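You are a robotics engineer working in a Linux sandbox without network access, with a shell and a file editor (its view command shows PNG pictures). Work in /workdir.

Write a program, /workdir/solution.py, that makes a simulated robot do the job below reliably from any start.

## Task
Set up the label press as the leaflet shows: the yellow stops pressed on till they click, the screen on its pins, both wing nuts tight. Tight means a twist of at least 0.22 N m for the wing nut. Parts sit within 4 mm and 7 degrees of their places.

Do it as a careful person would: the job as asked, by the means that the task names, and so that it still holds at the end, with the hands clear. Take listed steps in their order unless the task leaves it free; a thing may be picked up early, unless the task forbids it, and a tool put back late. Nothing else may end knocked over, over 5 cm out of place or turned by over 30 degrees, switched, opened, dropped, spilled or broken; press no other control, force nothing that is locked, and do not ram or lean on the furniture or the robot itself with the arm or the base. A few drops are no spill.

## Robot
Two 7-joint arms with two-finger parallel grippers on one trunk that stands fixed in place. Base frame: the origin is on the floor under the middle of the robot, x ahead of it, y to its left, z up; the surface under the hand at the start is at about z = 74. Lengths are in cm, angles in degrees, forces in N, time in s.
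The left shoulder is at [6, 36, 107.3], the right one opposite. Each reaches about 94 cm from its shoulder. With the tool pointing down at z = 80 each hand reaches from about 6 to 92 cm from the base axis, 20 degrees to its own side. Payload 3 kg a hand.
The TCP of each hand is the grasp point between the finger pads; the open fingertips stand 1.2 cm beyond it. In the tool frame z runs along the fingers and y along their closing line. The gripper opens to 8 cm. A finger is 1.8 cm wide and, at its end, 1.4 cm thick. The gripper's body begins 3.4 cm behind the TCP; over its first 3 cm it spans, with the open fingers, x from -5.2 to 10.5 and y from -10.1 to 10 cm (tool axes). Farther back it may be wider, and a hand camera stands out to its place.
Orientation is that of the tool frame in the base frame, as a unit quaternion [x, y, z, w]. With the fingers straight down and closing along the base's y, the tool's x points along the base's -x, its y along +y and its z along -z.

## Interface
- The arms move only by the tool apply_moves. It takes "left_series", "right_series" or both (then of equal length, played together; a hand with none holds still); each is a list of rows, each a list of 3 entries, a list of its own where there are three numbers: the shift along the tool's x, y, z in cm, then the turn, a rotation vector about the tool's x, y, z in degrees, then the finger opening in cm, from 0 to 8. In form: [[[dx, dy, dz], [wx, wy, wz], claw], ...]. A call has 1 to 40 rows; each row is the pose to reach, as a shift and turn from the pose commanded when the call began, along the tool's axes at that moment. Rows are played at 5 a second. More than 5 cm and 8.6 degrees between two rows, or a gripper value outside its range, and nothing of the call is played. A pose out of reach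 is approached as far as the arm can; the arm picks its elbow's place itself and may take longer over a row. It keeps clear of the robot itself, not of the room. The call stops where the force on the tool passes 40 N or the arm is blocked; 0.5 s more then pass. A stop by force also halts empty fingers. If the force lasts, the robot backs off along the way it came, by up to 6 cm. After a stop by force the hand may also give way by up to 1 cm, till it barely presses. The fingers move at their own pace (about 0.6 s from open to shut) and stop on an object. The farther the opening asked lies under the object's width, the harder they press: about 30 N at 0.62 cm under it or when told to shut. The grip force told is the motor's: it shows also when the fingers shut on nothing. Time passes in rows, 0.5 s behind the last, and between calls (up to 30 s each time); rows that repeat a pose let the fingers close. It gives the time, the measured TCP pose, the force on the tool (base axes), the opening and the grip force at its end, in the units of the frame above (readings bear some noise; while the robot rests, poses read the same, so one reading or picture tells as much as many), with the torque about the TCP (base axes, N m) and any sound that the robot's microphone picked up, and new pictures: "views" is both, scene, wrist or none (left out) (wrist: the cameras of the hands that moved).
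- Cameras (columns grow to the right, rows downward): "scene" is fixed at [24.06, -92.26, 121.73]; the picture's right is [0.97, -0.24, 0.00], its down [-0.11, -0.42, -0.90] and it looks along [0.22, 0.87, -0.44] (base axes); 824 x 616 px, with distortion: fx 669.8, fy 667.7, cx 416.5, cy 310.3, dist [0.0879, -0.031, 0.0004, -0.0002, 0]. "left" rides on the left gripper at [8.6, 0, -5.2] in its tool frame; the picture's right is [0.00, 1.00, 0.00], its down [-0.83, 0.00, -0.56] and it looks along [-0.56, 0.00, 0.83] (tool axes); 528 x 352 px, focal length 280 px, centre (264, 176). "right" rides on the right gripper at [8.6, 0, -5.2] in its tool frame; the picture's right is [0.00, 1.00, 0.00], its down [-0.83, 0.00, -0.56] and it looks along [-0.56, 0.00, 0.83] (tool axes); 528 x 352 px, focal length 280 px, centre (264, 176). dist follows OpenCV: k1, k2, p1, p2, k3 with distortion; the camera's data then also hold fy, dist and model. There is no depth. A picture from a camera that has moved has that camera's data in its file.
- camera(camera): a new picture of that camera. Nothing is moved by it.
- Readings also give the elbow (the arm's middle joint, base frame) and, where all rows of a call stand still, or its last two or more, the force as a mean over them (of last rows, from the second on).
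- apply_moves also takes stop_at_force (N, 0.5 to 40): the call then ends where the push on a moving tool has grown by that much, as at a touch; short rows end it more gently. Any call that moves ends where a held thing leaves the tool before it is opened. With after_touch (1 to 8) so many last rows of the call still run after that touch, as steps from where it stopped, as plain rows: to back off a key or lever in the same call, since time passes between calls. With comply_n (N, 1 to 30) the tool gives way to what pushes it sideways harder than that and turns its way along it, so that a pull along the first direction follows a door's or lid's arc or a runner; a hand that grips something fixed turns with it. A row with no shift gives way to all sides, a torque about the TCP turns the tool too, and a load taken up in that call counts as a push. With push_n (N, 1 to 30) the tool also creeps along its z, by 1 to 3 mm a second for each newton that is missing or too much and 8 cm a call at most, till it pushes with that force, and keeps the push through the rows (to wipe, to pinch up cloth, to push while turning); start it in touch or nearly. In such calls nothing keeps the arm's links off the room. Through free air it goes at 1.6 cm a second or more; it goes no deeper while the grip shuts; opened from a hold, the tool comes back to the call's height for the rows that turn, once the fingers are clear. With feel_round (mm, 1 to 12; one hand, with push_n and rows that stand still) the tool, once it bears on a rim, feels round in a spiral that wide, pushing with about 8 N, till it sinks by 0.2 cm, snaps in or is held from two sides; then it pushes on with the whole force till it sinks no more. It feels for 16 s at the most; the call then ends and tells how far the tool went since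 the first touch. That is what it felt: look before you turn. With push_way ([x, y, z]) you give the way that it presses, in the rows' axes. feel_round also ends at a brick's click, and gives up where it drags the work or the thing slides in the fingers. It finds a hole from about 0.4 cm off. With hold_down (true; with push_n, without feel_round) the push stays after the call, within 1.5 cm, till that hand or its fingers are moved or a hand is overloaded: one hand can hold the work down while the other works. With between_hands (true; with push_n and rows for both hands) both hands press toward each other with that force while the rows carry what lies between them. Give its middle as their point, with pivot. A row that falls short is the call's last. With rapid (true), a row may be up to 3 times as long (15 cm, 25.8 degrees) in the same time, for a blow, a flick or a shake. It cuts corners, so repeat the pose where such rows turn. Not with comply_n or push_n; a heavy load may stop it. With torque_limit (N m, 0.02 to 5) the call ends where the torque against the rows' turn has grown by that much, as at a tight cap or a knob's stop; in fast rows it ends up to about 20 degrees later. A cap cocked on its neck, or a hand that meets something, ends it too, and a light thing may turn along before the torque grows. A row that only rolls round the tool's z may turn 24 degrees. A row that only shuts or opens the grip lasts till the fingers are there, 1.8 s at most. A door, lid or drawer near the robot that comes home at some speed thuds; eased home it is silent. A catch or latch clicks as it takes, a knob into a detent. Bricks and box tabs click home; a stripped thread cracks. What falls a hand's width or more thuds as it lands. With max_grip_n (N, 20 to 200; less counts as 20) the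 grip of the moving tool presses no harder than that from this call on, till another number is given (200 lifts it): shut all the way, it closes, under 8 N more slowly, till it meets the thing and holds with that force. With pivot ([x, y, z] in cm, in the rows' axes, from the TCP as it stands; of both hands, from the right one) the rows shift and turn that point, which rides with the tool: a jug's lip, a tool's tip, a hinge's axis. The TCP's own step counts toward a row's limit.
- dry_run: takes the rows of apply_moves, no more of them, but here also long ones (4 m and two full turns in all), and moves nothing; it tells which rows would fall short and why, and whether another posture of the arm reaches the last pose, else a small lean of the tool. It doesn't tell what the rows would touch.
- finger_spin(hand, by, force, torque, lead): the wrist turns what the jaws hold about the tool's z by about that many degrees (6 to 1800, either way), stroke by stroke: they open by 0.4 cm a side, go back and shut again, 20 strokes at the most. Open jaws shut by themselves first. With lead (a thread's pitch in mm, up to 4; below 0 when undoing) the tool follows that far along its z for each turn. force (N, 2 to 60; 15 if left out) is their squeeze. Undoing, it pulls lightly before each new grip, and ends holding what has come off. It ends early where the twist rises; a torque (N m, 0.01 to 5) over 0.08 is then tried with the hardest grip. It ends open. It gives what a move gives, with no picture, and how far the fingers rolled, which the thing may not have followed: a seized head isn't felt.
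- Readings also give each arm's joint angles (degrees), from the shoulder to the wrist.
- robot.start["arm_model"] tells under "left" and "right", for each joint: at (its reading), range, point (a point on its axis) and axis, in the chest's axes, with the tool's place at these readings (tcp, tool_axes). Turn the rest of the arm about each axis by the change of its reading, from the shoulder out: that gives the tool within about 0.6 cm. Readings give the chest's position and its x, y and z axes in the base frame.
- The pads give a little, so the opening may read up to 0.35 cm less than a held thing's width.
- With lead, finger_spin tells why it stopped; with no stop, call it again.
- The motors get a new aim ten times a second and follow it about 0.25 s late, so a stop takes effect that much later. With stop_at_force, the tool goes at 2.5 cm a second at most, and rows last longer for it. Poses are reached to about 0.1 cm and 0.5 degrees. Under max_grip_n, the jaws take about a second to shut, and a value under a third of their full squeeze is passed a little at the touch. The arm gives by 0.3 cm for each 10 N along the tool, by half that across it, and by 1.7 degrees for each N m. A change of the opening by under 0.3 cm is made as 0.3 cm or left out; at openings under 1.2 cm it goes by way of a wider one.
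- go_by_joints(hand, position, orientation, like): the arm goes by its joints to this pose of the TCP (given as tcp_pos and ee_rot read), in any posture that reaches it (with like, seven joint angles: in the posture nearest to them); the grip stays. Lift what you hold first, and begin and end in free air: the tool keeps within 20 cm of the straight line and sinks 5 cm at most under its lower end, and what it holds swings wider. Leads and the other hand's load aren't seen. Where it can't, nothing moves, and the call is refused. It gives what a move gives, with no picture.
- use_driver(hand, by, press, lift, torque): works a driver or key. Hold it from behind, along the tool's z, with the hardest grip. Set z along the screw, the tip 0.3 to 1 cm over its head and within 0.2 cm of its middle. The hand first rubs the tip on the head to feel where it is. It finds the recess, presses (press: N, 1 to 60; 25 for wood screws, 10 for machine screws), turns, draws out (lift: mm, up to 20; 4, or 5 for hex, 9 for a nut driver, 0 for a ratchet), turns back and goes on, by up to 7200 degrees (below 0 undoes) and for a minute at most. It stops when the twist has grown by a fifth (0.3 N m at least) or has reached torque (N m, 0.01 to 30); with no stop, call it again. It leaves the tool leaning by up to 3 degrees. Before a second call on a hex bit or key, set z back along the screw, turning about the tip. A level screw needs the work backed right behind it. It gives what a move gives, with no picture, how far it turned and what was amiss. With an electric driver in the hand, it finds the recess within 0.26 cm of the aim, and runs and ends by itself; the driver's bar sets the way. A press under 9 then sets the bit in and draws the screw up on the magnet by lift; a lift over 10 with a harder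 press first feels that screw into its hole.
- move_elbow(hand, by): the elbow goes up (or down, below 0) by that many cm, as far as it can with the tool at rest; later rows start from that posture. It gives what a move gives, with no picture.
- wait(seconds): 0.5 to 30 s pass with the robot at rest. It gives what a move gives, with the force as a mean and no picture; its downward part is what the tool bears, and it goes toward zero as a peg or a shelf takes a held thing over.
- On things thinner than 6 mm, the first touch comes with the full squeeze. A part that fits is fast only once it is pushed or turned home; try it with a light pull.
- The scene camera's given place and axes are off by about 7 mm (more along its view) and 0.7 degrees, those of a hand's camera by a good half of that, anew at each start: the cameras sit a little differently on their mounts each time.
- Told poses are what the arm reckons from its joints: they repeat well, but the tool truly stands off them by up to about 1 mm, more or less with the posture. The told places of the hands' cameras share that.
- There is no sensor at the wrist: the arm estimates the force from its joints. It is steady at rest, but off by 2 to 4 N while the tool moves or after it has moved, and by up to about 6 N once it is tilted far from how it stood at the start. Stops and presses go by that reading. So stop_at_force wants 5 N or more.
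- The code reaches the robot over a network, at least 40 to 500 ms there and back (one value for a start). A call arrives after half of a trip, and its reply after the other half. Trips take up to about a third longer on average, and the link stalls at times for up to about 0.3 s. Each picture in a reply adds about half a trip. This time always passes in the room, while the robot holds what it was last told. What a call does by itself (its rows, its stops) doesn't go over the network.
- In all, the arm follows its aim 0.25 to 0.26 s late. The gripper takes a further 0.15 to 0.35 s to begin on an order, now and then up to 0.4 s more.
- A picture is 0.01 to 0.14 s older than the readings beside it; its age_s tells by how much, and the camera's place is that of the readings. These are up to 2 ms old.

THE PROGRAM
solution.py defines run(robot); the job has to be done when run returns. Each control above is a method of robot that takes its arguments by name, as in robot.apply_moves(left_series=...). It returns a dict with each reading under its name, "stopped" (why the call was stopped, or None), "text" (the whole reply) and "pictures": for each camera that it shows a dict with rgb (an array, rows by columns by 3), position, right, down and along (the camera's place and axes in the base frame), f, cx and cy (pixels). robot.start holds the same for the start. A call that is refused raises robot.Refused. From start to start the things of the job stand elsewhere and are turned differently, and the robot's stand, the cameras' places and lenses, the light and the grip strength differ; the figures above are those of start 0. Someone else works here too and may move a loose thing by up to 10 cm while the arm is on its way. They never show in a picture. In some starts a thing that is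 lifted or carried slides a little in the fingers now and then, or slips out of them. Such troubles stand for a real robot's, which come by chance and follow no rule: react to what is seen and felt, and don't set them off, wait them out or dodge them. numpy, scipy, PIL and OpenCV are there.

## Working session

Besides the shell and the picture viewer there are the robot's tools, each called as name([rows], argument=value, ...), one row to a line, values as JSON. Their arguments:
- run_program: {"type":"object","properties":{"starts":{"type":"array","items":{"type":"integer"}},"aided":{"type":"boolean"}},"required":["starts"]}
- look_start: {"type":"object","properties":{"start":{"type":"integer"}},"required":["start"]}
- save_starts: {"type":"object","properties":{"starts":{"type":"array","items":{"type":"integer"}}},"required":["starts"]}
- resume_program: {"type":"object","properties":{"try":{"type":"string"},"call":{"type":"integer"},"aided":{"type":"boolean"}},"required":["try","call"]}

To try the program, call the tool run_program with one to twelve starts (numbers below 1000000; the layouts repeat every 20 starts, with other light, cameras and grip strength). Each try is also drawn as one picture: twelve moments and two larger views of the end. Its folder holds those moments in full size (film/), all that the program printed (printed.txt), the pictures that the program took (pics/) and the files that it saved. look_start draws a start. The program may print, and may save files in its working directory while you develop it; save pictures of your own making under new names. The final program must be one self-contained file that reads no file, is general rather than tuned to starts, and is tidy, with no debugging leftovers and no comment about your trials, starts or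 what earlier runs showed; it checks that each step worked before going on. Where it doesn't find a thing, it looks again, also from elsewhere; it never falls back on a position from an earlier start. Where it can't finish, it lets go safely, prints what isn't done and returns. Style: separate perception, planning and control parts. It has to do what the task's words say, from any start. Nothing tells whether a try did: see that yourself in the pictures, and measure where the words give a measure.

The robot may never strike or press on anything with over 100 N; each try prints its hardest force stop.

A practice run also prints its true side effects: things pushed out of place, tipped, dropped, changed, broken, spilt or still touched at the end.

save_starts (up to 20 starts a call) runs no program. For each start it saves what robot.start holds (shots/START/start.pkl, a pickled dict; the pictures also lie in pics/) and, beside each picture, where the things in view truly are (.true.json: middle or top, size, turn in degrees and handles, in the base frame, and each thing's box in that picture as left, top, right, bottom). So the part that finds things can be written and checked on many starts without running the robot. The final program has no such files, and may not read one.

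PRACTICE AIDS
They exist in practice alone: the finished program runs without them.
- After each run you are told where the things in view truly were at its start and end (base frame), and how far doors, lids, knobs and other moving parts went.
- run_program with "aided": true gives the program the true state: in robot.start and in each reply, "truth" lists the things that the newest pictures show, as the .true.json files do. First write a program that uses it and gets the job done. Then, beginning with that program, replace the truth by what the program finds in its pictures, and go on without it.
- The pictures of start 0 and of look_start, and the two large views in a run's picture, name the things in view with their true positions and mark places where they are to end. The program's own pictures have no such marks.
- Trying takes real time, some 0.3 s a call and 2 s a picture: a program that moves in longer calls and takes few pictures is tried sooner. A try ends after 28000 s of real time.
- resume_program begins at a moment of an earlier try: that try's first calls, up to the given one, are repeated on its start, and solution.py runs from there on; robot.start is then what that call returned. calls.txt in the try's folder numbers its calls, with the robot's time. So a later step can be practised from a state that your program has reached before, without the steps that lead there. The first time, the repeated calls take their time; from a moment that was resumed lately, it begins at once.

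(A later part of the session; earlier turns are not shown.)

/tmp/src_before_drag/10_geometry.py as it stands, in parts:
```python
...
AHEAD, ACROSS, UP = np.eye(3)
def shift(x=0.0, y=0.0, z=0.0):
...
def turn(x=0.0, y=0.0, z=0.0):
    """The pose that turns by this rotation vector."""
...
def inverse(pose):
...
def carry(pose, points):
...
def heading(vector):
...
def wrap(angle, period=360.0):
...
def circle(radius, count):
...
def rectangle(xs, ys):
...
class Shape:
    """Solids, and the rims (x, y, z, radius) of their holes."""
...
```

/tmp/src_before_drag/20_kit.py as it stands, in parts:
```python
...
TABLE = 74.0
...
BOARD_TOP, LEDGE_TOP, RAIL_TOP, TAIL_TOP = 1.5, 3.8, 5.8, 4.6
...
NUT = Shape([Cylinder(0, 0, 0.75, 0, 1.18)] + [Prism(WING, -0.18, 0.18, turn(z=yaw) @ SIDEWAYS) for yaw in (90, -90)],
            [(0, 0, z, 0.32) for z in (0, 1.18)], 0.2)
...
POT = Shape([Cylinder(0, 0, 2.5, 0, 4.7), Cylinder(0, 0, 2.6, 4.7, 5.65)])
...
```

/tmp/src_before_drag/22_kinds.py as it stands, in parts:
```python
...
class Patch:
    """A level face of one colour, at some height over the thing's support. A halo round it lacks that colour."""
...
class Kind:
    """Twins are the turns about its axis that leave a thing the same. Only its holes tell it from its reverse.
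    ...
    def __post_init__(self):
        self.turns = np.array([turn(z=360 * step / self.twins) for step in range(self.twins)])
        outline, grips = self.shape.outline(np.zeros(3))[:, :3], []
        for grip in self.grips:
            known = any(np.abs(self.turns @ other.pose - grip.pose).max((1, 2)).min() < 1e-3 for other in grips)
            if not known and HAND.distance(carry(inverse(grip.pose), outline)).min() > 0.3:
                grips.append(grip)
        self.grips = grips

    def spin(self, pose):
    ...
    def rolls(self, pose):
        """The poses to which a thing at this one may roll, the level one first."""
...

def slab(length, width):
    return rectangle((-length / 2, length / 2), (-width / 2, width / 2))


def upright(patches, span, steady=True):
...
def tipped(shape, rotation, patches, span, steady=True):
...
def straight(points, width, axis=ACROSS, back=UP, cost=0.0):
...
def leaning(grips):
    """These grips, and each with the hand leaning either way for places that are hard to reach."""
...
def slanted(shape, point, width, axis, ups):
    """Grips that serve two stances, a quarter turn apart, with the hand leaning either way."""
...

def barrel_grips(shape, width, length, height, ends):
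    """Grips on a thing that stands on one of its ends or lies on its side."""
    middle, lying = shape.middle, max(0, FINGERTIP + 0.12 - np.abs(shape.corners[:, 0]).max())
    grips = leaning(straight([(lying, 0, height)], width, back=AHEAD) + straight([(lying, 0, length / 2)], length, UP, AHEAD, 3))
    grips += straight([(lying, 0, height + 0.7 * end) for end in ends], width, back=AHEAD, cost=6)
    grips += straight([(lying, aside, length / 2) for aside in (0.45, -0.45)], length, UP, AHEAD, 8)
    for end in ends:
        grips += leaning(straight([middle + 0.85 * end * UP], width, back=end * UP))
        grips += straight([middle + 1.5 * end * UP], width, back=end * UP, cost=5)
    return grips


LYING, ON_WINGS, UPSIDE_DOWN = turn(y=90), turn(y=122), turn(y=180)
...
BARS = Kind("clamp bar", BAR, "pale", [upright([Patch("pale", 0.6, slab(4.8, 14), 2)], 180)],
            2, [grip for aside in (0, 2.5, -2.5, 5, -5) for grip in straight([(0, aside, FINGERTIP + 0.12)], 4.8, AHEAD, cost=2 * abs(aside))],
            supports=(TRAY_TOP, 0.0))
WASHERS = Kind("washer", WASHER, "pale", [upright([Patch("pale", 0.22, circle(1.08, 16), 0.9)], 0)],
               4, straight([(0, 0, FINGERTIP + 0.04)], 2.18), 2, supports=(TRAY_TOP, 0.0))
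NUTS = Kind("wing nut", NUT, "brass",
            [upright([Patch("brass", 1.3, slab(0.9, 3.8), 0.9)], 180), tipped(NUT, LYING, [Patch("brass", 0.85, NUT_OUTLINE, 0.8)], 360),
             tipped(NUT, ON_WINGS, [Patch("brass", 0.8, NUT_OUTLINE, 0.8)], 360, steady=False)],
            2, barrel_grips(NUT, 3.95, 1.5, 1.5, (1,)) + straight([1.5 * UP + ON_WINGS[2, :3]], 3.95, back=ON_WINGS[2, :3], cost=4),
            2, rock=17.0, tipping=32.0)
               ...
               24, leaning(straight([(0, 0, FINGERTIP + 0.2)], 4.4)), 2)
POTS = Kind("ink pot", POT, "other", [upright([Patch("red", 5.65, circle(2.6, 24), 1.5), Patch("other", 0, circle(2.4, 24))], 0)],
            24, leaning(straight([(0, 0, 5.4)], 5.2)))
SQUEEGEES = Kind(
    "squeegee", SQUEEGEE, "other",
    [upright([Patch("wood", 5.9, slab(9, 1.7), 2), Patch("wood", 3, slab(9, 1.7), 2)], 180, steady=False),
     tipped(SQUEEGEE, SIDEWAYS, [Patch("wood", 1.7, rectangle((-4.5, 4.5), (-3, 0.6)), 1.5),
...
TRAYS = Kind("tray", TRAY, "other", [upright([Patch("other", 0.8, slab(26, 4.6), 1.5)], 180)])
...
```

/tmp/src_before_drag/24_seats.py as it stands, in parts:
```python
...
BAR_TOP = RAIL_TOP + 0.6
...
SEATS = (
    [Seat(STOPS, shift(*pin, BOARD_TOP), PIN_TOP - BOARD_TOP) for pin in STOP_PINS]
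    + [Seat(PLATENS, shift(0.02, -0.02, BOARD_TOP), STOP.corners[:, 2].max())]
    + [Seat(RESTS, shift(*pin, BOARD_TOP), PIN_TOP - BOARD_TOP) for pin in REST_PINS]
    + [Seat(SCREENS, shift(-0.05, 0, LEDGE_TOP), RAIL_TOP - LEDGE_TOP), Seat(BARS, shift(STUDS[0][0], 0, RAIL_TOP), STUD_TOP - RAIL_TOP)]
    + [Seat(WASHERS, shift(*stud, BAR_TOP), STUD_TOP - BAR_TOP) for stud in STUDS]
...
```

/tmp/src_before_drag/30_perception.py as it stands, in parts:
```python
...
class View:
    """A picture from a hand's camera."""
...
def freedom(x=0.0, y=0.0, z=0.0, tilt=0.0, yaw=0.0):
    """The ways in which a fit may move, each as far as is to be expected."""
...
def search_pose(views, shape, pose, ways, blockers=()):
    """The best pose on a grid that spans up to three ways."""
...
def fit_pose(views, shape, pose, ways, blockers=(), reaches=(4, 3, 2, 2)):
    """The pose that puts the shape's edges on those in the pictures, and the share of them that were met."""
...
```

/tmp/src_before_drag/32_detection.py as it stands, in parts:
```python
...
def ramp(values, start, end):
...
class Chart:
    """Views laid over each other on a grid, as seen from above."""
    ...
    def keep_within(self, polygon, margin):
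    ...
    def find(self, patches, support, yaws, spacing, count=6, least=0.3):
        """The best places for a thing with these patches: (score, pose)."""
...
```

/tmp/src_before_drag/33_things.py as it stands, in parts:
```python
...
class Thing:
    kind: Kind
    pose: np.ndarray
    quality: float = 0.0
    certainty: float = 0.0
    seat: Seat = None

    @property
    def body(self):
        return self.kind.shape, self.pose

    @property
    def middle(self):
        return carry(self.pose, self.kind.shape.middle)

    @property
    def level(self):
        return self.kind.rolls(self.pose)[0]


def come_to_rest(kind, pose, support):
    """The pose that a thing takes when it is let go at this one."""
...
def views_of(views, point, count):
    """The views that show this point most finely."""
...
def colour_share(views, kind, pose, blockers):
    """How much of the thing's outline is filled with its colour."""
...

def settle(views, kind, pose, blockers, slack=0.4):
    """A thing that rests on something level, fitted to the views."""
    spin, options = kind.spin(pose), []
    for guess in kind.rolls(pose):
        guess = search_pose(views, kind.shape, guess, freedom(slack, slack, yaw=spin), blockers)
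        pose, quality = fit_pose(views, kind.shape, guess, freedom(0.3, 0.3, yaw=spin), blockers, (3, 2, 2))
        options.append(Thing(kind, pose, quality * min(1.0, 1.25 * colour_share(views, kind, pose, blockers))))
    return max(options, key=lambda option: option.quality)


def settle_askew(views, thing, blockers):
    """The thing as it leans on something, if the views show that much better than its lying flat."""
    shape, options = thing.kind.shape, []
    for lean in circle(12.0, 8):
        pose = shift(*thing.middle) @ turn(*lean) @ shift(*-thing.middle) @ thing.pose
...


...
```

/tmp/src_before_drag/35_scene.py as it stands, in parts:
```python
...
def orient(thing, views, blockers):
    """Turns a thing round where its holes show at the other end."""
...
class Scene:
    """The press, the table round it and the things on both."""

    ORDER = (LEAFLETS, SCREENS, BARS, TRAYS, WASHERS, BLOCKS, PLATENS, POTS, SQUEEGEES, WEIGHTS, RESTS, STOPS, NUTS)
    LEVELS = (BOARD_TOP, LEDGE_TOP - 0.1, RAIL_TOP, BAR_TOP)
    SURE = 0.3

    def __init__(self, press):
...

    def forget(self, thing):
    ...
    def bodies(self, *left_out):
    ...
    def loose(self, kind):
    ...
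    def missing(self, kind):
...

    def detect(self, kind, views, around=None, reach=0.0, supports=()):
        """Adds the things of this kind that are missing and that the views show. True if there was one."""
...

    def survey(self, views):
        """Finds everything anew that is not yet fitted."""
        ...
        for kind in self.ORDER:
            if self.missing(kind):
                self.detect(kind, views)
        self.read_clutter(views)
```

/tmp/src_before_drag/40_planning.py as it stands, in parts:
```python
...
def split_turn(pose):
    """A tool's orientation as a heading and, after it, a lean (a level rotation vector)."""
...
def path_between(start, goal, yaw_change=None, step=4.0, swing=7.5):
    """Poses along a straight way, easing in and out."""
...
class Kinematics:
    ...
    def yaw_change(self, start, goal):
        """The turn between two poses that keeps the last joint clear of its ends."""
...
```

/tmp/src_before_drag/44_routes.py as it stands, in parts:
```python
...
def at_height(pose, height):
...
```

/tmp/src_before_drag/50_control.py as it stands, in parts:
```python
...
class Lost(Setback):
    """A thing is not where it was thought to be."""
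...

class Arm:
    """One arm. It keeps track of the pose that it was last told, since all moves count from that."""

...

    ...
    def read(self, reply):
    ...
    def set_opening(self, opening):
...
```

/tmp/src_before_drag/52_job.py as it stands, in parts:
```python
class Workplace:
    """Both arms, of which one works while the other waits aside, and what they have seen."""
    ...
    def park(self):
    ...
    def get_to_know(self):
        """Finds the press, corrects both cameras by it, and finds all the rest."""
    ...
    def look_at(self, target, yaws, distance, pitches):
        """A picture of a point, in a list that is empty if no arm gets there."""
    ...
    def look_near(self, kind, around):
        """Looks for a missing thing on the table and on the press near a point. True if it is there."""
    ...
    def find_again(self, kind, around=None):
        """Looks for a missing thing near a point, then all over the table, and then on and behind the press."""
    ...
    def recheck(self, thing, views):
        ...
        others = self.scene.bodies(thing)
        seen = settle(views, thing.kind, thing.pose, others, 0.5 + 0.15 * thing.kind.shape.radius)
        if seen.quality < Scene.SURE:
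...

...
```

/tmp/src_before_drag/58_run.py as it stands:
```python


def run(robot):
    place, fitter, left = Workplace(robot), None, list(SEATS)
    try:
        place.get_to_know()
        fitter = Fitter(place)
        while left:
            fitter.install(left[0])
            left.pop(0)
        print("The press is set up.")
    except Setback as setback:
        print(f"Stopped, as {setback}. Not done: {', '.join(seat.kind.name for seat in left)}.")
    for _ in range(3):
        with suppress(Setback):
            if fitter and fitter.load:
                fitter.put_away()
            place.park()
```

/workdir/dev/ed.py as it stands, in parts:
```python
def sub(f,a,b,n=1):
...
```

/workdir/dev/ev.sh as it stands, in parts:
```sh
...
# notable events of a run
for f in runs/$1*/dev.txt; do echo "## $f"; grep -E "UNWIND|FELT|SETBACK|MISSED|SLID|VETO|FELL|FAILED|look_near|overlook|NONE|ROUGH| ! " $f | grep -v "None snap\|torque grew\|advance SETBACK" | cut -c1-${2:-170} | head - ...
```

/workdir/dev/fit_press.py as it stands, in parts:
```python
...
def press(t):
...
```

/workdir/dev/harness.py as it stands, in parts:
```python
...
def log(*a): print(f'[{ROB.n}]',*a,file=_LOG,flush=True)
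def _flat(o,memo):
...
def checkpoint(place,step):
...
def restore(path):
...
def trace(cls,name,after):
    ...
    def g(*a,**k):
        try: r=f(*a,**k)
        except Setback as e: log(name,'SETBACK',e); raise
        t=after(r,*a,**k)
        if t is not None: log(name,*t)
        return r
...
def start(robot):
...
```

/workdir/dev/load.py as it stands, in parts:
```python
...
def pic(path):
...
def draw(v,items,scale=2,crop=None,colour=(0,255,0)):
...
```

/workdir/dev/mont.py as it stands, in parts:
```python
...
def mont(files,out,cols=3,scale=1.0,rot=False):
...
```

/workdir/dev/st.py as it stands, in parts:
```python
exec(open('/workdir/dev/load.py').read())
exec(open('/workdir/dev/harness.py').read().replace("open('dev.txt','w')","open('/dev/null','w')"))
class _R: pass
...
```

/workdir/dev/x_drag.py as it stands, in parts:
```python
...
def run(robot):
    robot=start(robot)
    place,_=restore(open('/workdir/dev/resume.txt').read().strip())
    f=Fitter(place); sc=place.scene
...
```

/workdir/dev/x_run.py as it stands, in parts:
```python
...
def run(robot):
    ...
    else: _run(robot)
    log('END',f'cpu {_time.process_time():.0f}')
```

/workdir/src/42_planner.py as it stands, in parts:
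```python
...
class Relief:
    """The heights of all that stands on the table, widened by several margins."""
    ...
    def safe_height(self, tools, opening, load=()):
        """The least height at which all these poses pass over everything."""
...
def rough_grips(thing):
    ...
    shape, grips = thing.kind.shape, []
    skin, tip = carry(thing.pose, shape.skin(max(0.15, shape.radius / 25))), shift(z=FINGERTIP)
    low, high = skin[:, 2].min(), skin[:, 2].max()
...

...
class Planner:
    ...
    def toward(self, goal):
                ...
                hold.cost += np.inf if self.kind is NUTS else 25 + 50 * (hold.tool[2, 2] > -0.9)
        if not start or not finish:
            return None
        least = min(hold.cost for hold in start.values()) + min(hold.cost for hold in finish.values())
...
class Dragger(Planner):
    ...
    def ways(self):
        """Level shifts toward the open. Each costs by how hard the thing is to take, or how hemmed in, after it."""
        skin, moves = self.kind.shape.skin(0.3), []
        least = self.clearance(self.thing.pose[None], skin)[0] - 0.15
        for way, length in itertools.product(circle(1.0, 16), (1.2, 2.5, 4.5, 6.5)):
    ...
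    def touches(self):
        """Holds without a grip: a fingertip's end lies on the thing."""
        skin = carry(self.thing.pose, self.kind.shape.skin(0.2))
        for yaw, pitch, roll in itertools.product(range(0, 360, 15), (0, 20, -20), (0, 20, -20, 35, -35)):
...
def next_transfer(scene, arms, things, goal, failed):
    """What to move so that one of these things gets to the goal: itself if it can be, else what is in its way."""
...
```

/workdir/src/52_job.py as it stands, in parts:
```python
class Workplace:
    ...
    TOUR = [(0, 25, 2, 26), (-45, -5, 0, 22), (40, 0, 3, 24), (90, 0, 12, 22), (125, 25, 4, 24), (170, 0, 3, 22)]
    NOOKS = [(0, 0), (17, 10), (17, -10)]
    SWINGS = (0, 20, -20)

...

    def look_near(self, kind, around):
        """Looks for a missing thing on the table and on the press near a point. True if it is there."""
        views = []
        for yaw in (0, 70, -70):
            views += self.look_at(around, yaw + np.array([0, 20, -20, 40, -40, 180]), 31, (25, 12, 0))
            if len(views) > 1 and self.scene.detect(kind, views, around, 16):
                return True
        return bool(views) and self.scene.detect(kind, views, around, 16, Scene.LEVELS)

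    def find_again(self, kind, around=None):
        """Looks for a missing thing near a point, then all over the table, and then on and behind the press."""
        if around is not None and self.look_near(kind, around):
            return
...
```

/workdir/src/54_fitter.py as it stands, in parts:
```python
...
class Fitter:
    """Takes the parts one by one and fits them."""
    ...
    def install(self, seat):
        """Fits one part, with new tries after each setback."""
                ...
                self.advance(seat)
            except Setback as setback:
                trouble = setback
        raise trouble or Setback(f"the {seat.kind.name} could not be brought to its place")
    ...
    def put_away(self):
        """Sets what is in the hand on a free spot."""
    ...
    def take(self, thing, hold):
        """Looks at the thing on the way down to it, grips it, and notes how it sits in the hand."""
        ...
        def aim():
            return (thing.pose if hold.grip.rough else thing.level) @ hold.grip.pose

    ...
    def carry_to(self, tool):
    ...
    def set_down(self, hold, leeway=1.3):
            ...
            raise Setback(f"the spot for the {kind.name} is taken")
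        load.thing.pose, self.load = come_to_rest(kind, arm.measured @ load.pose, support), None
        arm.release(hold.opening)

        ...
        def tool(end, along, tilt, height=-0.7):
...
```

```bash
cd /workdir && ls runs/030_start0/pics/*.png | sed -n 1,60p | xargs -n1 basename | tr '\n' ' '; cat dev/mont.py
```

```text
069_left.png 085_right.png 090_right.png 092_right.png 095_right.png 097_right.png 100_right.png 102_right.png 105_right.png 107_right.png 111_left.png 113_left.png 116_left.png 118_left.png 120_left.png 123_left.png 127_left.png 131_left.png 134_left.png 137_left.png 145_left.png 147_left.png 151_left.png 160_left.png 162_left.png 165_left.png 168_left.png 170_left.png import sys,cv2,numpy as np
def mont(files,out,cols=3,scale=1.0,rot=False):
    ims=[cv2.imread(f) if isinstance(f,str) else f for f in files]
    if rot: ims=[i[::-1,::-1] for i in ims]
    ims=[cv2.resize(i,None,fx=scale,fy=scale,interpolation=cv2.INTER_CUBIC if scale>1 else cv2.INTER_AREA) for i in ims]
    h=max(i.shape[0] for i in ims); w=max(i.shape[1] for i in ims)
    rows=(len(ims)+cols-1)//cols
    M=np.zeros((rows*h,cols*w,3),np.uint8)
    for k,i in enumerate(ims):
        M[k//cols*h:k//cols*h+i.shape[0],k%cols*w:k%cols*w+i.shape[1]]=i
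        if isinstance(files[k],str): cv2.putText(M,files[k].split('/')[-1][:-4],(k%cols*w+3,k//cols*h+14),0,0.45,(0,255,255),1)
    cv2.imwrite(out,M)
if __name__=='__main__':
    mont(sys.argv[5:],sys.argv[1],int(sys.argv[2]),float(sys.argv[3]),sys.argv[4]=='1')
```

```bash
cd /workdir && python3 dev/mont.py /tmp/a.png 3 0.9 1 runs/030_start0/pics/0{69_left,85_right,90_right,92_right,95_right,97_right}.png; sed -n 55,75p runs/030_start0/calls.txt | tr '\n' ';'
```

```text
55 118.5 s apply_moves;56 120.7 s go_by_joints;57 127.1 s apply_moves;58 134.2 s apply_moves;59 138.3 s apply_moves;60 143.7 s apply_moves;61 147.4 s apply_moves;62 149.1 s apply_moves;63 157.9 s apply_moves;64 160.4 s apply_moves;65 160.5 s camera;66 161.6 s apply_moves;67 164.0 s go_by_joints;68 169.3 s apply_moves;69 169.5 s camera;70 171.8 s apply_moves;71 172.0 s camera;72 179.7 s apply_moves;73 179.8 s camera;74 185.2 s apply_moves;75 185.4 s camera;
```

View /tmp/a.png

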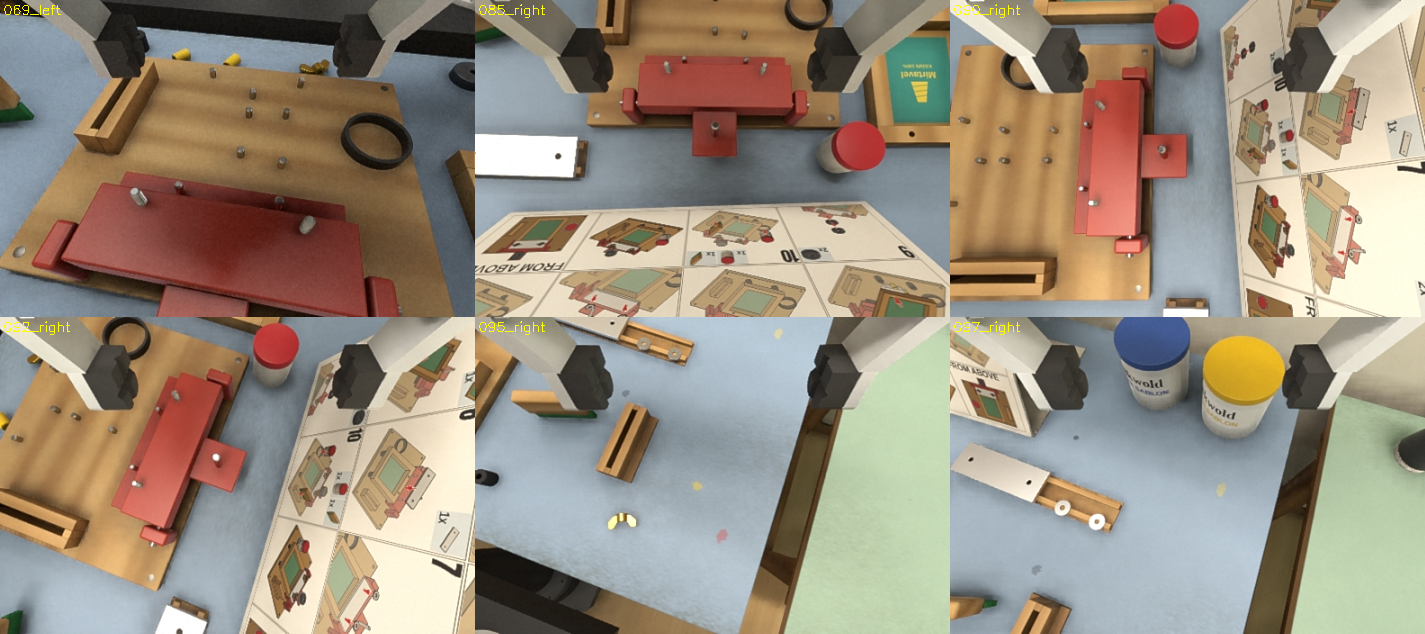

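```bash
cd /workdir && cat > /tmp/e.py <<'E'
exec(open('/workdir/dev/ed.py').read())
s=open('/workdir/src/33_things.py').read()
a=s.index('def settle_askew(')
s=s[:a]+'''def gap_to(bodies, kind, pose):
    """How far a thing at this pose hangs over the table and these bodies; below 0 where it would sink into them."""
    skin = carry(pose, kind.skin)
    return min([skin[:, 2].min() - TABLE] + [shape.distance(carry(inverse(place), skin)).min() for shape, place in bodies
                                             if np.linalg.norm(carry(place, shape.middle) - skin[0]) < shape.radius + 2 * kind.shape.radius])


def settle_freely(views, kind, pose, blockers):
    """A thing that may lean on anything, fitted to the views."""
    slack, spin = 0.5 + 0.08 * kind.shape.radius, min(12.0, 40 / kind.shape.radius)
    pose = search_pose(views, kind.shape, pose, freedom(slack, slack, slack), blockers)
    pose, quality = fit_pose(views, kind.shape, pose, freedom(0.4, 0.4, 0.4, spin, spin), blockers, (7, 5, 4, 3, 2, 2))
    if quality > 0.2:
        quality *= min(1.0, 1.25 * colour_share(views, kind, pose, blockers)) * ramp(abs(gap_to(blockers, kind, pose)), 0.7, 0.25)
    return Thing(kind, pose, quality, askew=True)


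def tumble(views, thing, blockers):
    """The best fit of a thing, tried at leans all round its pose."""
    views, centre = views_of(views, thing.middle, 4), shift(*thing.middle)
    leans = np.vstack([circle(12.0, 6), circle(28.0, 10)])
    return max((settle_freely(views, thing.kind, centre @ turn(*lean) @ inverse(centre) @ thing.pose, blockers) for lean in leans),
               key=lambda option: option.quality)


def likely_poses(chart, kind, support, count):
    """Where the chart has this kind's colours, for each of its stances: (score, pose)."""
    for stance in kind.stances:
        yaws = np.arange(-stance.span / 2, stance.span / 2, min(20, 60 // kind.shape.radius)) if stance.span else [0]
        for score, place in chart.find(stance.patches, support, yaws, 0.9 * kind.shape.radius, count):
            yield score, place @ stance.pose


def find_things(chart, kind, supports, blockers, count):
    """What the chart offers of this kind, the likeliest first. One that fits badly may be leaning on something."""
    found = []
    for score, pose in itertools.chain(*[likely_poses(chart, kind, support, count + 2) for support in supports]):
        thing = settle(views_of(chart.views, carry(pose, kind.shape.middle), 4), kind, pose, blockers, chart.cell + 0.15)
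        thing.quality *= np.sqrt(min(1.0, 1.25 * score))
        found.append(thing)
    best = []
    for thing in sorted(found, key=lambda thing: -thing.quality):
        if all(np.linalg.norm(thing.middle - other.middle) > 0.9 * kind.shape.radius for other in best):
            best.append(thing)
    for rank, thing in enumerate(best[:count]):
        if kind.grips and thing.quality < (0.65 if kind.shape.radius > 4 else 0.3):
            leaning_thing = tumble(chart.views, thing, blockers)
            if leaning_thing.quality > max(0.5, thing.quality + 0.15):
                best[rank] = leaning_thing
    return best
'''
s=s.replace("    seat: Seat = None\n","    seat: Seat = None\n    askew: bool = False\n")
s=s.replace("        return self.kind.rolls(self.pose)[0]","        return self.pose if self.askew else self.kind.rolls(self.pose)[0]")
open('/workdir/src/33_things.py','w').write(s)
sub('22_kinds.py','''        self.grips = grips
''','''        self.grips, self.skin = grips, self.shape.skin(max(0.2, self.shape.radius / 20))
''')
sub('22_kinds.py','''POTS = Kind("ink pot", POT, "other", [upright([Patch("red", 5.65, circle(2.6, 24), 1.5), Patch("other", 0, circle(2.4, 24))], 0)],
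            24, leaning(straight([(0, 0, 5.4)], 5.2)))''','''POTS = Kind("ink pot", POT, "other",
            [upright([Patch("red", 5.65, circle(2.6, 24), 1.5), Patch("other", 0, circle(2.4, 24))], 0),
             tipped(POT, LYING, [Patch("red", 4.2, rectangle((1.8, 2.9), (-2, 2)), 1.5), Patch("other", 3, slab(5.6, 5), 1.5)], 360)],
            24, leaning(straight([(0, 0, 5.4)], 5.2) + straight([(0, 0, 3.0)], 5.0, back=AHEAD))
            + slanted(POT, np.array([0.2, 0, 4.15]), 5.2, ACROSS, [AHEAD, UP]))''')
s=open('/workdir/src/35_scene.py').read()
a=s.index('    def detect(self'); b=s.index('    def survey(self')
s=s[:a]+'''    def chart(self, kind, views, low, high, blockers):
        chart = Chart(views, low, high, 0.5 if kind.shape.radius > 4 else 0.25, blockers)
        chart.keep_within(self.edge, kind.shape.radius / 4)
        return chart

    def on_table(self, kind, views, low, high):
        """Things of this kind that the views show on the table or the tray and that are not known yet, the likeliest first."""
        beneath = [thing for thing in self.things if (thing.kind, kind) in ((BARS, TRAYS), (TRAYS, WASHERS), (TRAYS, BARS))]
        chart = self.chart(kind, views, low, high, self.bodies(*beneath))
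        found = find_things(chart, kind, [TABLE + height for height in kind.supports], self.bodies(), self.missing(kind))
        for thing in found:
            if kind is WASHERS and beneath and not thing.askew:
                thing.pose[:3, :3] = beneath[0].pose[:3, :3]
        return [thing for thing in found if all(shape.distance(carry(inverse(pose), thing.middle)) > 0 for shape, pose in self.bodies(*beneath))]

    def on_others(self, kind, views, low, high):
        """Fits of a thing of this kind that has fallen onto the press or another part."""
        guesses = []
        for level in TABLE + np.array(self.LEVELS):
            higher = [(Shape([solid]), pose) for shape, pose in self.bodies() for solid in shape.solids
                      if shape is kind.shape or carry(pose, solid.corners)[:, 2].max() > level + 0.7]
            guesses += [guess for guess in likely_poses(self.chart(kind, views, low, high, higher), kind, level, 3)
                        if gap_to(self.bodies(), kind, guess[1]) < 1.2]
        found = [settle_freely(views_of(views, carry(pose, kind.shape.middle), 4), kind, pose, self.bodies())
                 for _, pose in sorted(guesses, key=lambda guess: -guess[0])[:12]]
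        found.sort(key=lambda thing: -thing.quality)
        return found + [tumble(views, thing, self.bodies()) for thing in found[:2] if found[0].quality < self.CLEAR]

    def search(self, kind, views, around, reach):
        """The likeliest thing of this kind near a point, or None."""
        window = around[:2] - reach, around[:2] + reach
        found = self.on_table(kind, views, *window)
        if not found or found[0].quality < self.CLEAR:
            found += self.on_others(kind, views, *window)
        return max(found, key=lambda thing: thing.quality - 0.1 * thing.askew, default=None)

    def add(self, thing, views):
        """True if the thing was seen well enough to count on it."""
        if thing and thing.quality > self.SURE and self.missing(thing.kind):
            orient(thing, views, self.bodies())
            self.things.append(thing)
        return thing in self.things

'''+s[b:]
s=s.replace('''            if self.missing(kind):
                self.detect(kind, views)
''','''            for thing in self.on_table(kind, views, self.low, self.high) if self.missing(kind) else []:
                self.add(thing, views)
''').replace('''    LEVELS = (BOARD_TOP, LEDGE_TOP - 0.1, RAIL_TOP, BAR_TOP)
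    SURE = 0.3
''','''    LEVELS = (0.4, 1.5, 2.6, 3.7, 4.7, 5.8, 6.8)
    SURE, CLEAR = 0.3, 0.55
''')
open('/workdir/src/35_scene.py','w').write(s)
s=open('/workdir/src/52_job.py').read()
a=s.index('    def look_near(self'); b=s.index('    def find_again(self')
s=s[:a]+'''    def look_near(self, kind, around):
        """Looks for a missing thing near a point, from more sides and closer till it is clearly seen. True if it is there."""
        views, thing, target, distance = [], None, around, 31
        for yaw, pitches in self.GLANCES:
            views += self.look_at(target, yaw + np.array([0, 20, -20, 40, -40]), distance, pitches)
            thing = self.scene.search(kind, views, around, 16) if len(views) > 1 else None
            if thing and thing.quality > Scene.CLEAR and len(views) > 2 * thing.askew:
                break
            target, distance = (thing.middle, 17 + kind.shape.radius) if thing and thing.quality > Scene.SURE else (around, 31)
        return self.scene.add(thing, views)

'''+s[b:]
s=s.replace('''    NOOKS = [(0, 0), (17, 10), (17, -10)]
''','''    GLANCES = [(0, (20, 8, -4)), (80, (-8, 4, 16)), (-80, (-8, 4, 16)), (150, (8, 20, -4)), (-20, (-8, 4))]
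    NOOKS = [(0, 0), (17, 0)]
''')
open('/workdir/src/52_job.py','w').write(s)
sub('42_planner.py','''        if not start or not finish:
''','''        if not start or not finish or self.thing.askew:
''')
sub('42_planner.py','''        skin, moves = self.kind.shape.skin(0.3), []
''','''        skin, moves = self.kind.skin, []
''')
sub('42_planner.py','''carry(self.thing.pose, self.kind.shape.skin(0.2))''','''carry(self.thing.pose, self.kind.skin)''')
sub('42_planner.py','''carry(thing.pose, shape.skin(max(0.15, shape.radius / 25)))''','''carry(thing.pose, thing.kind.skin)''')
sub('54_fitter.py','''        load.thing.pose, self.load = come_to_rest(kind, arm.measured @ load.pose, support), None
''','''        load.thing.pose, load.thing.askew, self.load = come_to_rest(kind, arm.measured @ load.pose, support), False, None
''')
sub('54_fitter.py','''            return (thing.pose if hold.grip.rough else thing.level) @ hold.grip.pose''','''            return (thing.pose if hold.grip.rough else thing.level) @ hold.grip.pose''')
sub('33_things.py','''def settle(views, kind, pose, blockers, slack=0.4):
    """A thing that rests on something level, fitted to the views."""
    spin, options = kind.spin(pose), []
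    for guess in kind.rolls(pose):''','''def settle(views, kind, pose, blockers, slack=0.4):
    """A thing that rests on something level, fitted to the views."""
    spin, options = kind.spin(pose), []
    for guess in [pose] + kind.rolls(pose)[bool(np.allclose(pose, kind.rolls(pose)[0])):]:''')
E
python3 /tmp/e.py; grep -n "rolls" src/*.py
```

```text
src/22_kinds.py:63:    def rolls(self, pose):
src/33_things.py:22:        return self.pose if self.askew else self.kind.rolls(self.pose)[0]
src/33_things.py:58:    for guess in [pose] + kind.rolls(pose)[bool(np.allclose(pose, kind.rolls(pose)[0])):]:
src/54_fitter.py:122:        feel = 0.45 * (kind is WASHERS or len(kind.rolls(thing.pose)) > 1)
```

```bash
cd /workdir && cat > /tmp/e.py <<'E'
exec(open('/workdir/dev/ed.py').read())
s=open('/workdir/src/33_things.py').read()
a=s.index('def settle(views'); b=s.index('def gap_to(')
s=s[:a]+'''def settle(views, thing, blockers, slack):
    """The thing, shifted and turned on its support to fit the views."""
    kind, spin, options = thing.kind, thing.kind.spin(thing.pose), []
    for guess in thing.rolls:
        guess = search_pose(views, kind.shape, guess, freedom(slack, slack, yaw=spin), blockers)
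        pose, quality = fit_pose(views, kind.shape, guess, freedom(0.3, 0.3, yaw=spin), blockers, (3, 2, 2))
        options.append(replace(thing, pose=pose, quality=quality * min(1.0, 1.25 * colour_share(views, kind, pose, blockers))))
    return max(options, key=lambda option: option.quality)


'''+s[b:]
s=s.replace('''    @property
    def level(self):
        return self.pose if self.askew else self.kind.rolls(self.pose)[0]
''','''    @property
    def rolls(self):
        """The poses to which it may roll, the level one first."""
        roll = wrap(heading(self.pose[2]), 180)
        if self.askew or not self.kind.rock or abs(self.pose[2, 2]) > 0.2 or abs(roll) > 1.5 * self.kind.rock:
            return [self.pose]
        return [self.pose @ turn(z=roll + angle) for angle in (0, self.kind.rock, -self.kind.rock)]

    @property
    def level(self):
        return self.rolls[0]
''').replace("4), kind, pose, blockers, chart.cell + 0.15)","4), Thing(kind, pose), blockers, chart.cell + 0.15)")
open('/workdir/src/33_things.py','w').write(s)
s=open('/workdir/src/22_kinds.py').read()
a=s.index('\n    def rolls(self, pose):'); b=s.index('\n\ndef slab(')
s=s[:a]+s[b:]
open('/workdir/src/22_kinds.py','w').write(s)
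sub('54_fitter.py','len(kind.rolls(thing.pose)) > 1','len(thing.rolls) > 1')
sub('52_job.py','settle(views, thing.kind, thing.pose, others,','settle(views, thing, others,')
# nuts: no leaning wing-tip grips while lying
sub('22_kinds.py','''def barrel_grips(shape, width, length, height, ends):''','''def barrel_grips(shape, width, length, height, ends, lean=leaning):''') if 0 else None
E
python3 /tmp/e.py; sed -n 56,68p src/22_kinds.py; cat > dev/x_drop.py <<'E'
_rng=np.random.default_rng(int(open('/workdir/dev/mode.txt').read().split()[0]))
_SEL=[int(x) for x in open('/workdir/dev/mode.txt').read().split()[1:]]
_mount=Fitter.mount; _done=set()
def _drop(s,hold,seat):
    k=[x is seat for x in SEATS].index(True)
    if k in _done or k not in _SEL: return _mount(s,hold,seat)
    _done.add(k); load,arm=s.load,hold.arm
    goal=hold.tool; start=arm.pose; P=s.scene.press
    ps=path_between(start,goal,arm.kinematics.yaw_change(start,goal),1.0,2.0)
    def over(p):
        x,y,_=carry(inverse(P)@p@load.pose,load.thing.kind.shape.middle); return -12<x<19 and abs(y)<17
    ps=[p for p in ps if over(p)]; p=shift(*_rng.normal(0,1.5,2))@ps[_rng.integers(len(ps))]
    bodies=[(load.thing.kind.shape,load.pose)]
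    h=Relief(s.scene,load.thing).safe_height([at_height(q,90) for q in ps+[p]],arm.opening,bodies)+2
    p=at_height(p,h); s.carry_to(p)
    arm.set_opening(min(8,arm.gap+1.0)); arm.set_opening(0); s.load=None
    log('DROPPED',load.thing.kind.name,'at',carry(inverse(P)@p@load.pose,load.thing.kind.shape.middle))
    raise Lost(load.thing,np.r_[p[:2,3]+_rng.normal(0,3,2),TABLE+1])
Fitter.mount=_drop
_TR={}
_look=Arm.look
def _lk(s):
    v=_look(s); _TR[id(v.picture['rgb'])]=ROB.truth; return v
Arm.look=_lk
def _srch(r,sc,kind,views,around,reach):
    tr=[t for v in views for t in _TR.get(id(v.picture['rgb']),[]) if kind.name.split()[-1] in t['name'] and 'centre' in t]
    known=[t.middle for t in sc.things if t.kind is kind]
    tr=[t for t in tr if all(np.linalg.norm(m-t['centre'])>.7 for m in known)]
    _pk.dump((_flat((sc,kind,views,around,r),{}),tr),open(f'search_{ROB.n}.pkl','wb'))
    t=tr[-1] if tr else None
    return (len(views),r and (f'q {r.quality:.2f}','askew'*r.askew,carry(inverse(sc.press),r.middle).round(1),r.pose[2,:3].round(2)),'true',t and (carry(inverse(sc.press),t['centre']).round(1),t.get('tilt')))
trace(Scene,'search',_srch)
def run(robot):
    robot=start(robot); robot.cap=2300; Fitter.ROUNDS,Fitter.SEARCHES=16,2
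    if _os.path.exists('/workdir/dev/resume.txt'): place,first=restore(open('/workdir/dev/resume.txt').read().strip())
    else: place,first=Workplace(robot),0; place.get_to_know()
    _rng.random(int(place.scene.press[0,3]*100)%997)
    f=Fitter(place); fails=0
    for k,seat in list(enumerate(SEATS))[first:]:
        checkpoint(place,k)
        try: f.install(seat)
        except Setback as e:
            log('FAILED',e); fails+=1
            if f.load: f.put_away()
            if fails>1: break
    place.park(); log('END',f'cpu {_time.process_time():.0f}')
E
python3 dev/build.py && python3 - <<'E'
exec(open('/workdir/dev/load.py').read())
for k in Scene.ORDER: print(k.name,len(k.grips),len(k.skin))
E
```

```text
                grips.append(grip)
        self.grips, self.skin = grips, self.shape.skin(max(0.2, self.shape.radius / 20))

    def spin(self, pose):
        """How far the heading of a thing at this pose may be mistaken; 0 if it has none."""
        return 0.0 if self.twins > 2 and abs(pose[2, 2]) > 0.9 else min(12.0, 30 / self.shape.radius)


def slab(length, width):
    return rectangle((-length / 2, length / 2), (-width / 2, width / 2))


def upright(patches, span, steady=True):
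leaflet 0 2840
screen 8 3372
clamp bar 5 1398
tray 0 1904
washer 1 320
slotted block 0 4272
platen 9 2618
ink pot 13 4554
squeegee 23 2736
counterweight 3 1298
rubber rest 26 768
yellow stop 36 440
wing nut 24 652
```

```bash
cd /workdir && cat > /tmp/e.py <<'E'
exec(open('/workdir/dev/ed.py').read())
sub('22_kinds.py','''def barrel_grips(shape, width, length, height, ends):
    """Grips on a thing that stands on one of its ends or lies on its side."""''','''def barrel_grips(shape, width, length, height, ends, winged=False):
    """Grips on a thing that stands on one of its ends or lies on its side. The tips of lying wings are only taken from straight above."""''')
sub('22_kinds.py','''    grips = leaning(straight([(lying, 0, height)], width, back=AHEAD) + straight([(lying, 0, length / 2)], length, UP, AHEAD, 3))
''','''    grips = straight([(lying, 0, height)], width, back=AHEAD)
    grips = (grips if winged else leaning(grips)) + leaning(straight([(lying, 0, length / 2)], length, UP, AHEAD, 3))
''')
sub('22_kinds.py','''            2, barrel_grips(NUT, 3.95, 1.5, 1.5, (1,)) + straight(''','''            2, barrel_grips(NUT, 3.95, 1.5, 1.5, (1,), winged=True)
            + straight(''')
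sub('58_run.py','except Setback as setback:','except TROUBLES as setback:')
sub('58_run.py','with suppress(Setback):','with suppress(*TROUBLES):')
sub('54_fitter.py','''            except Setback as setback:
                trouble = setback''','''            except TROUBLES as setback:
                trouble = setback''')
sub('50_control.py','''class Arm:''','''TROUBLES = Setback, ValueError, IndexError, cv2.error


class Arm:''')
E
python3 /tmp/e.py; python3 - <<'E'
s=open('/workdir/dev/harness.py').read()
s=s.replace("        except Setback as e: log(name,'SETBACK',e); raise\n","        except Setback as e: log(name,'SETBACK',e); raise\n        except Exception: import traceback; log('SETBACK CRASH',traceback.format_exc()); raise\n")
s+="for _n in('advance','recover'): trace(Fitter,_n,lambda *a,**k:None)\n"
open('/workdir/dev/harness.py','w').write(s)
E
sed -i 's/grep -v "None snap/grep -v "recover SETBACK\\|None snap/; s/UNWIND|FELT/DROPPED|DRAG|search |FELT/' dev/ev.sh
rm dev/resume.txt; echo "1 0 2 3 4 6 7 8 9 10 11 12 13 14 15" > dev/mode.txt; python3 dev/build.py dev/harness.py dev/x_drop.py
cat > /tmp/t.py <<'E'
exec(open('/workdir/dev/st.py').read())
place,_=restore('/workdir/runs/028_start23/state_406.pkl'); sc=place.scene
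cams={a.side:a.camera for a in place.arms}
fs=sorted(glob.glob('/workdir/runs/028_start23/pics/*.json'))
print([f.split('/')[-1][:-5] for f in fs if 500<int(f.split('/')[-1].split('_')[0])<560])
E
python3 /tmp/t.py; grep -n "" runs/028_start23/calls.txt | sed -n 438,446p
```

```text
['502_left', '504_left', '506_left', '509_right', '511_right', '513_right', '515_right', '517_right', '521_right', '524_right', '526_right', '528_right', '530_right', '532_right', '534_right', '537_left', '539_left', '541_left', '543_left', '545_left', '548_left', '550_left', '552_left', '554_left', '556_left', '558_left']
438:438 992.8 s apply_moves
439:439 994.4 s wait
440:440 1000.7 s apply_moves
441:441 1000.8 s camera
442:442 1007.1 s apply_moves
443:443 1007.2 s camera
444:444 1015.4 s apply_moves
445:445 1015.5 s camera
446:446 1026.4 s apply_moves
```

```bash
cd /workdir && cat > /tmp/t.py <<'E'
exec(open('/workdir/dev/st.py').read())
place,_=restore('/workdir/runs/028_start23/state_406.pkl'); sc=place.scene
cams={a.side:a.camera for a in place.arms}
fs=sorted(glob.glob('/workdir/runs/028_start23/pics/*.json'),key=lambda f:int(f.split('/')[-1].split('_')[0]))
fs=[f for f in fs if not f.split('/')[-1].startswith('000')]
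calls=[l.split() for l in open('/workdir/runs/028_start23/calls.txt')]
cam=[int(c[0]) for c in calls if c[-1]=='camera']
print(len(fs),len(cam))
sel=[f for f,c in zip(fs,cam) if c in(441,443,445)]; print(sel)
views=[View(pic(f[:-5]),cams[f.split('_')[-1][:-5]],0.0) for f in sel]
nuts=sc.loose(NUTS); print([n.middle for n in nuts]); sc.forget(min(nuts,key=lambda n:np.linalg.norm(n.middle[:2]-(29.25,-21.5))))
t=time.time(); th=sc.search(NUTS,views,np.array([38.2,.9,75]),16); print(time.time()-t,th.quality,th.askew,th.middle,th.pose[2,:3],gap_to(sc.bodies(),NUTS,th.pose))
mont([draw(v,[th.body],6,400) for v in views],'/tmp/a.png',3)
sc.add(th,views)
for a in place.arms: a.robot=None
t=time.time(); r=next_transfer(sc,place.arms,[th],sc.press@SEATS[10].pose,[]); print(time.time()-t,r and (r.dragged,r.take.grip and (r.take.grip.rough,r.take.grip.width),r.take.cost,r.take.tool[:3,3],split_turn(r.take.tool),r.give.tool[:3,3]))
E
python3 /tmp/t.py
```

```text
863 863
['/workdir/runs/028_start23/pics/489_left.json', '/workdir/runs/028_start23/pics/491_left.json', '/workdir/runs/028_start23/pics/493_left.json']
[array([ 29.29, -24.16,  74.75])]
6.022395372390747 0.8051263695558868 True [36.64 -2.1  79.03] [-0.75  0.53  0.39] 0.03947456128947806
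5.171518564224243 (True, None, np.float64(25.0), array([35.32, -6.14, 81.64]), (np.float64(-0.0), array([0., 0., 0.])), array([39.92, -1.55, 81.64]))
```

View /tmp/a.png

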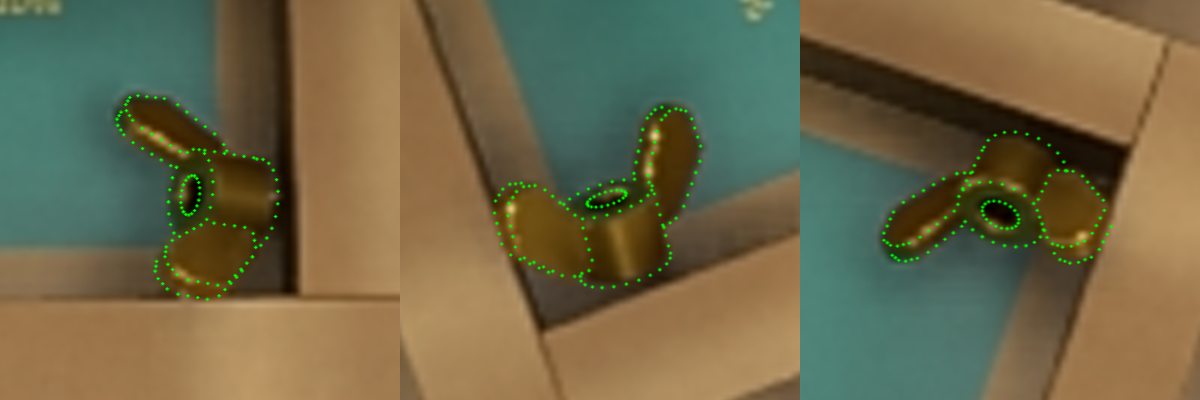

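run_program(starts=[25,27], aided=true)

```text
start 25: the program ran to its end; ended at 3361 s after 1173 calls; force stops 0; side effects: none; picture: runs/031_start25/film.png
truly, at the start (base frame, cm): white platen middle [68.9, 47.1, 75.0], turned -132.0 degrees; rubber screen rest middle [36.5, -17.0, 75.1], turned -140.0 degrees; rubber screen rest middle [59.3, -38.1, 75.1], turned 58.0 degrees; printing screen middle [47.3, 27.3, 75.0], turned 102.0 degrees; clamp bar middle [52.2, -25.8, 75.5], turned -91.0 degrees; thick washer middle [50.5, -37.0, 75.3], turned -91.0 degrees; counterweight middle [44.5, 57.2, 74.6], turned 134.0 degrees; thick washer middle [50.4, -42.4, 75.3], turned -91.0 degrees; counterweight middle [29.7, 18.8, 74.6], turned 178.0 degrees; squeegee middle [71.8, -21.5, 77.0], turned -144.0 degrees; ink pot middle [36.1, 44.5, 76.8], turned -142.0 degrees; yellow lay stop middle [46.7, -27.5, 74.7], turned 40.0 degrees; yellow lay stop middle [37.4, -28.2, 74.7], turned 76.0 degrees; yellow lay stop middle [32.5, -14.7, 74.7], turned 178.0 degrees; wing nut middle [59.5, -6.5, 74.7], turned -54.0 degrees; wing nut middle [59.9, -20.9, 74.7], turned 11.0 degrees
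truly, at the end (base frame, cm): rubber screen rest middle [34.0, 7.0, 76.6], turned 94.0 degrees; rubber screen rest middle [34.0, -3.1, 76.6], turned 59.0 degrees; printing screen middle [42.0, 1.9, 78.8], turned -90.0 degrees; clamp bar middle [52.0, 2.0, 80.1], turned -90.0 degrees; thick washer middle [49.5, -7.2, 75.6], turned -93.0 degrees; counterweight middle [44.5, 57.2, 74.6], turned 134.0 degrees; thick washer middle [51.9, 7.0, 80.5], turned 1.0 degrees; counterweight middle [29.7, 18.8, 74.6], turned 178.0 degrees; squeegee middle [71.8, -21.5, 77.0], turned -144.0 degrees; ink pot middle [36.1, 44.5, 76.8], turned -142.0 degrees; wing nut middle [64.1, -12.0, 75.0], turned 8.0 degrees; wing nut middle [52.0, 7.0, 81.7], turned 68.0 degrees; slotted block middle [42.5, -36.5, 75.5], turned -90.0 degrees; ribbed rest middle [52.3, -31.1, 74.6], turned -92.0 degrees; spool dish middle [45.0, -89.0, 74.5], turned -90.0 degrees

start 27: the program ran to its end; ended at 4029 s after 1396 calls; force stops 0; side effects: none; picture: runs/031_start27/film.png
truly, at the start (base frame, cm): white platen middle [71.7, 46.3, 75.0], turned -40.0 degrees; rubber screen rest middle [46.8, -26.2, 75.1], turned -105.0 degrees; rubber screen rest middle [73.3, -20.2, 75.1], turned 46.0 degrees; printing screen middle [56.9, 29.6, 75.0], turned -74.0 degrees; clamp bar middle [62.5, -24.8, 75.5], turned -91.0 degrees; thick washer middle [60.9, -35.9, 75.3], turned -91.0 degrees; counterweight middle [41.9, 25.4, 74.6], turned 168.0 degrees; thick washer middle [60.8, -41.3, 75.3], turned -91.0 degrees; counterweight middle [46.1, 47.1, 74.6], turned -133.0 degrees; squeegee middle [59.9, -49.6, 77.0], turned -174.0 degrees; ink pot middle [34.7, 40.9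, 76.8], turned -83.0 degrees; yellow lay stop middle [38.6, -42.0, 74.7], turned -90.0 degrees; yellow lay stop middle [39.7, -15.3, 74.7], turned 37.0 degrees; yellow lay stop middle [53.8, -45.5, 74.7], turned 84.0 degrees; wing nut middle [33.0, 10.1, 74.7], turned 80.0 degrees; wing nut middle [35.1, -26.2, 74.7], turned -8.0 degrees
truly, at the end (base frame, cm):
```

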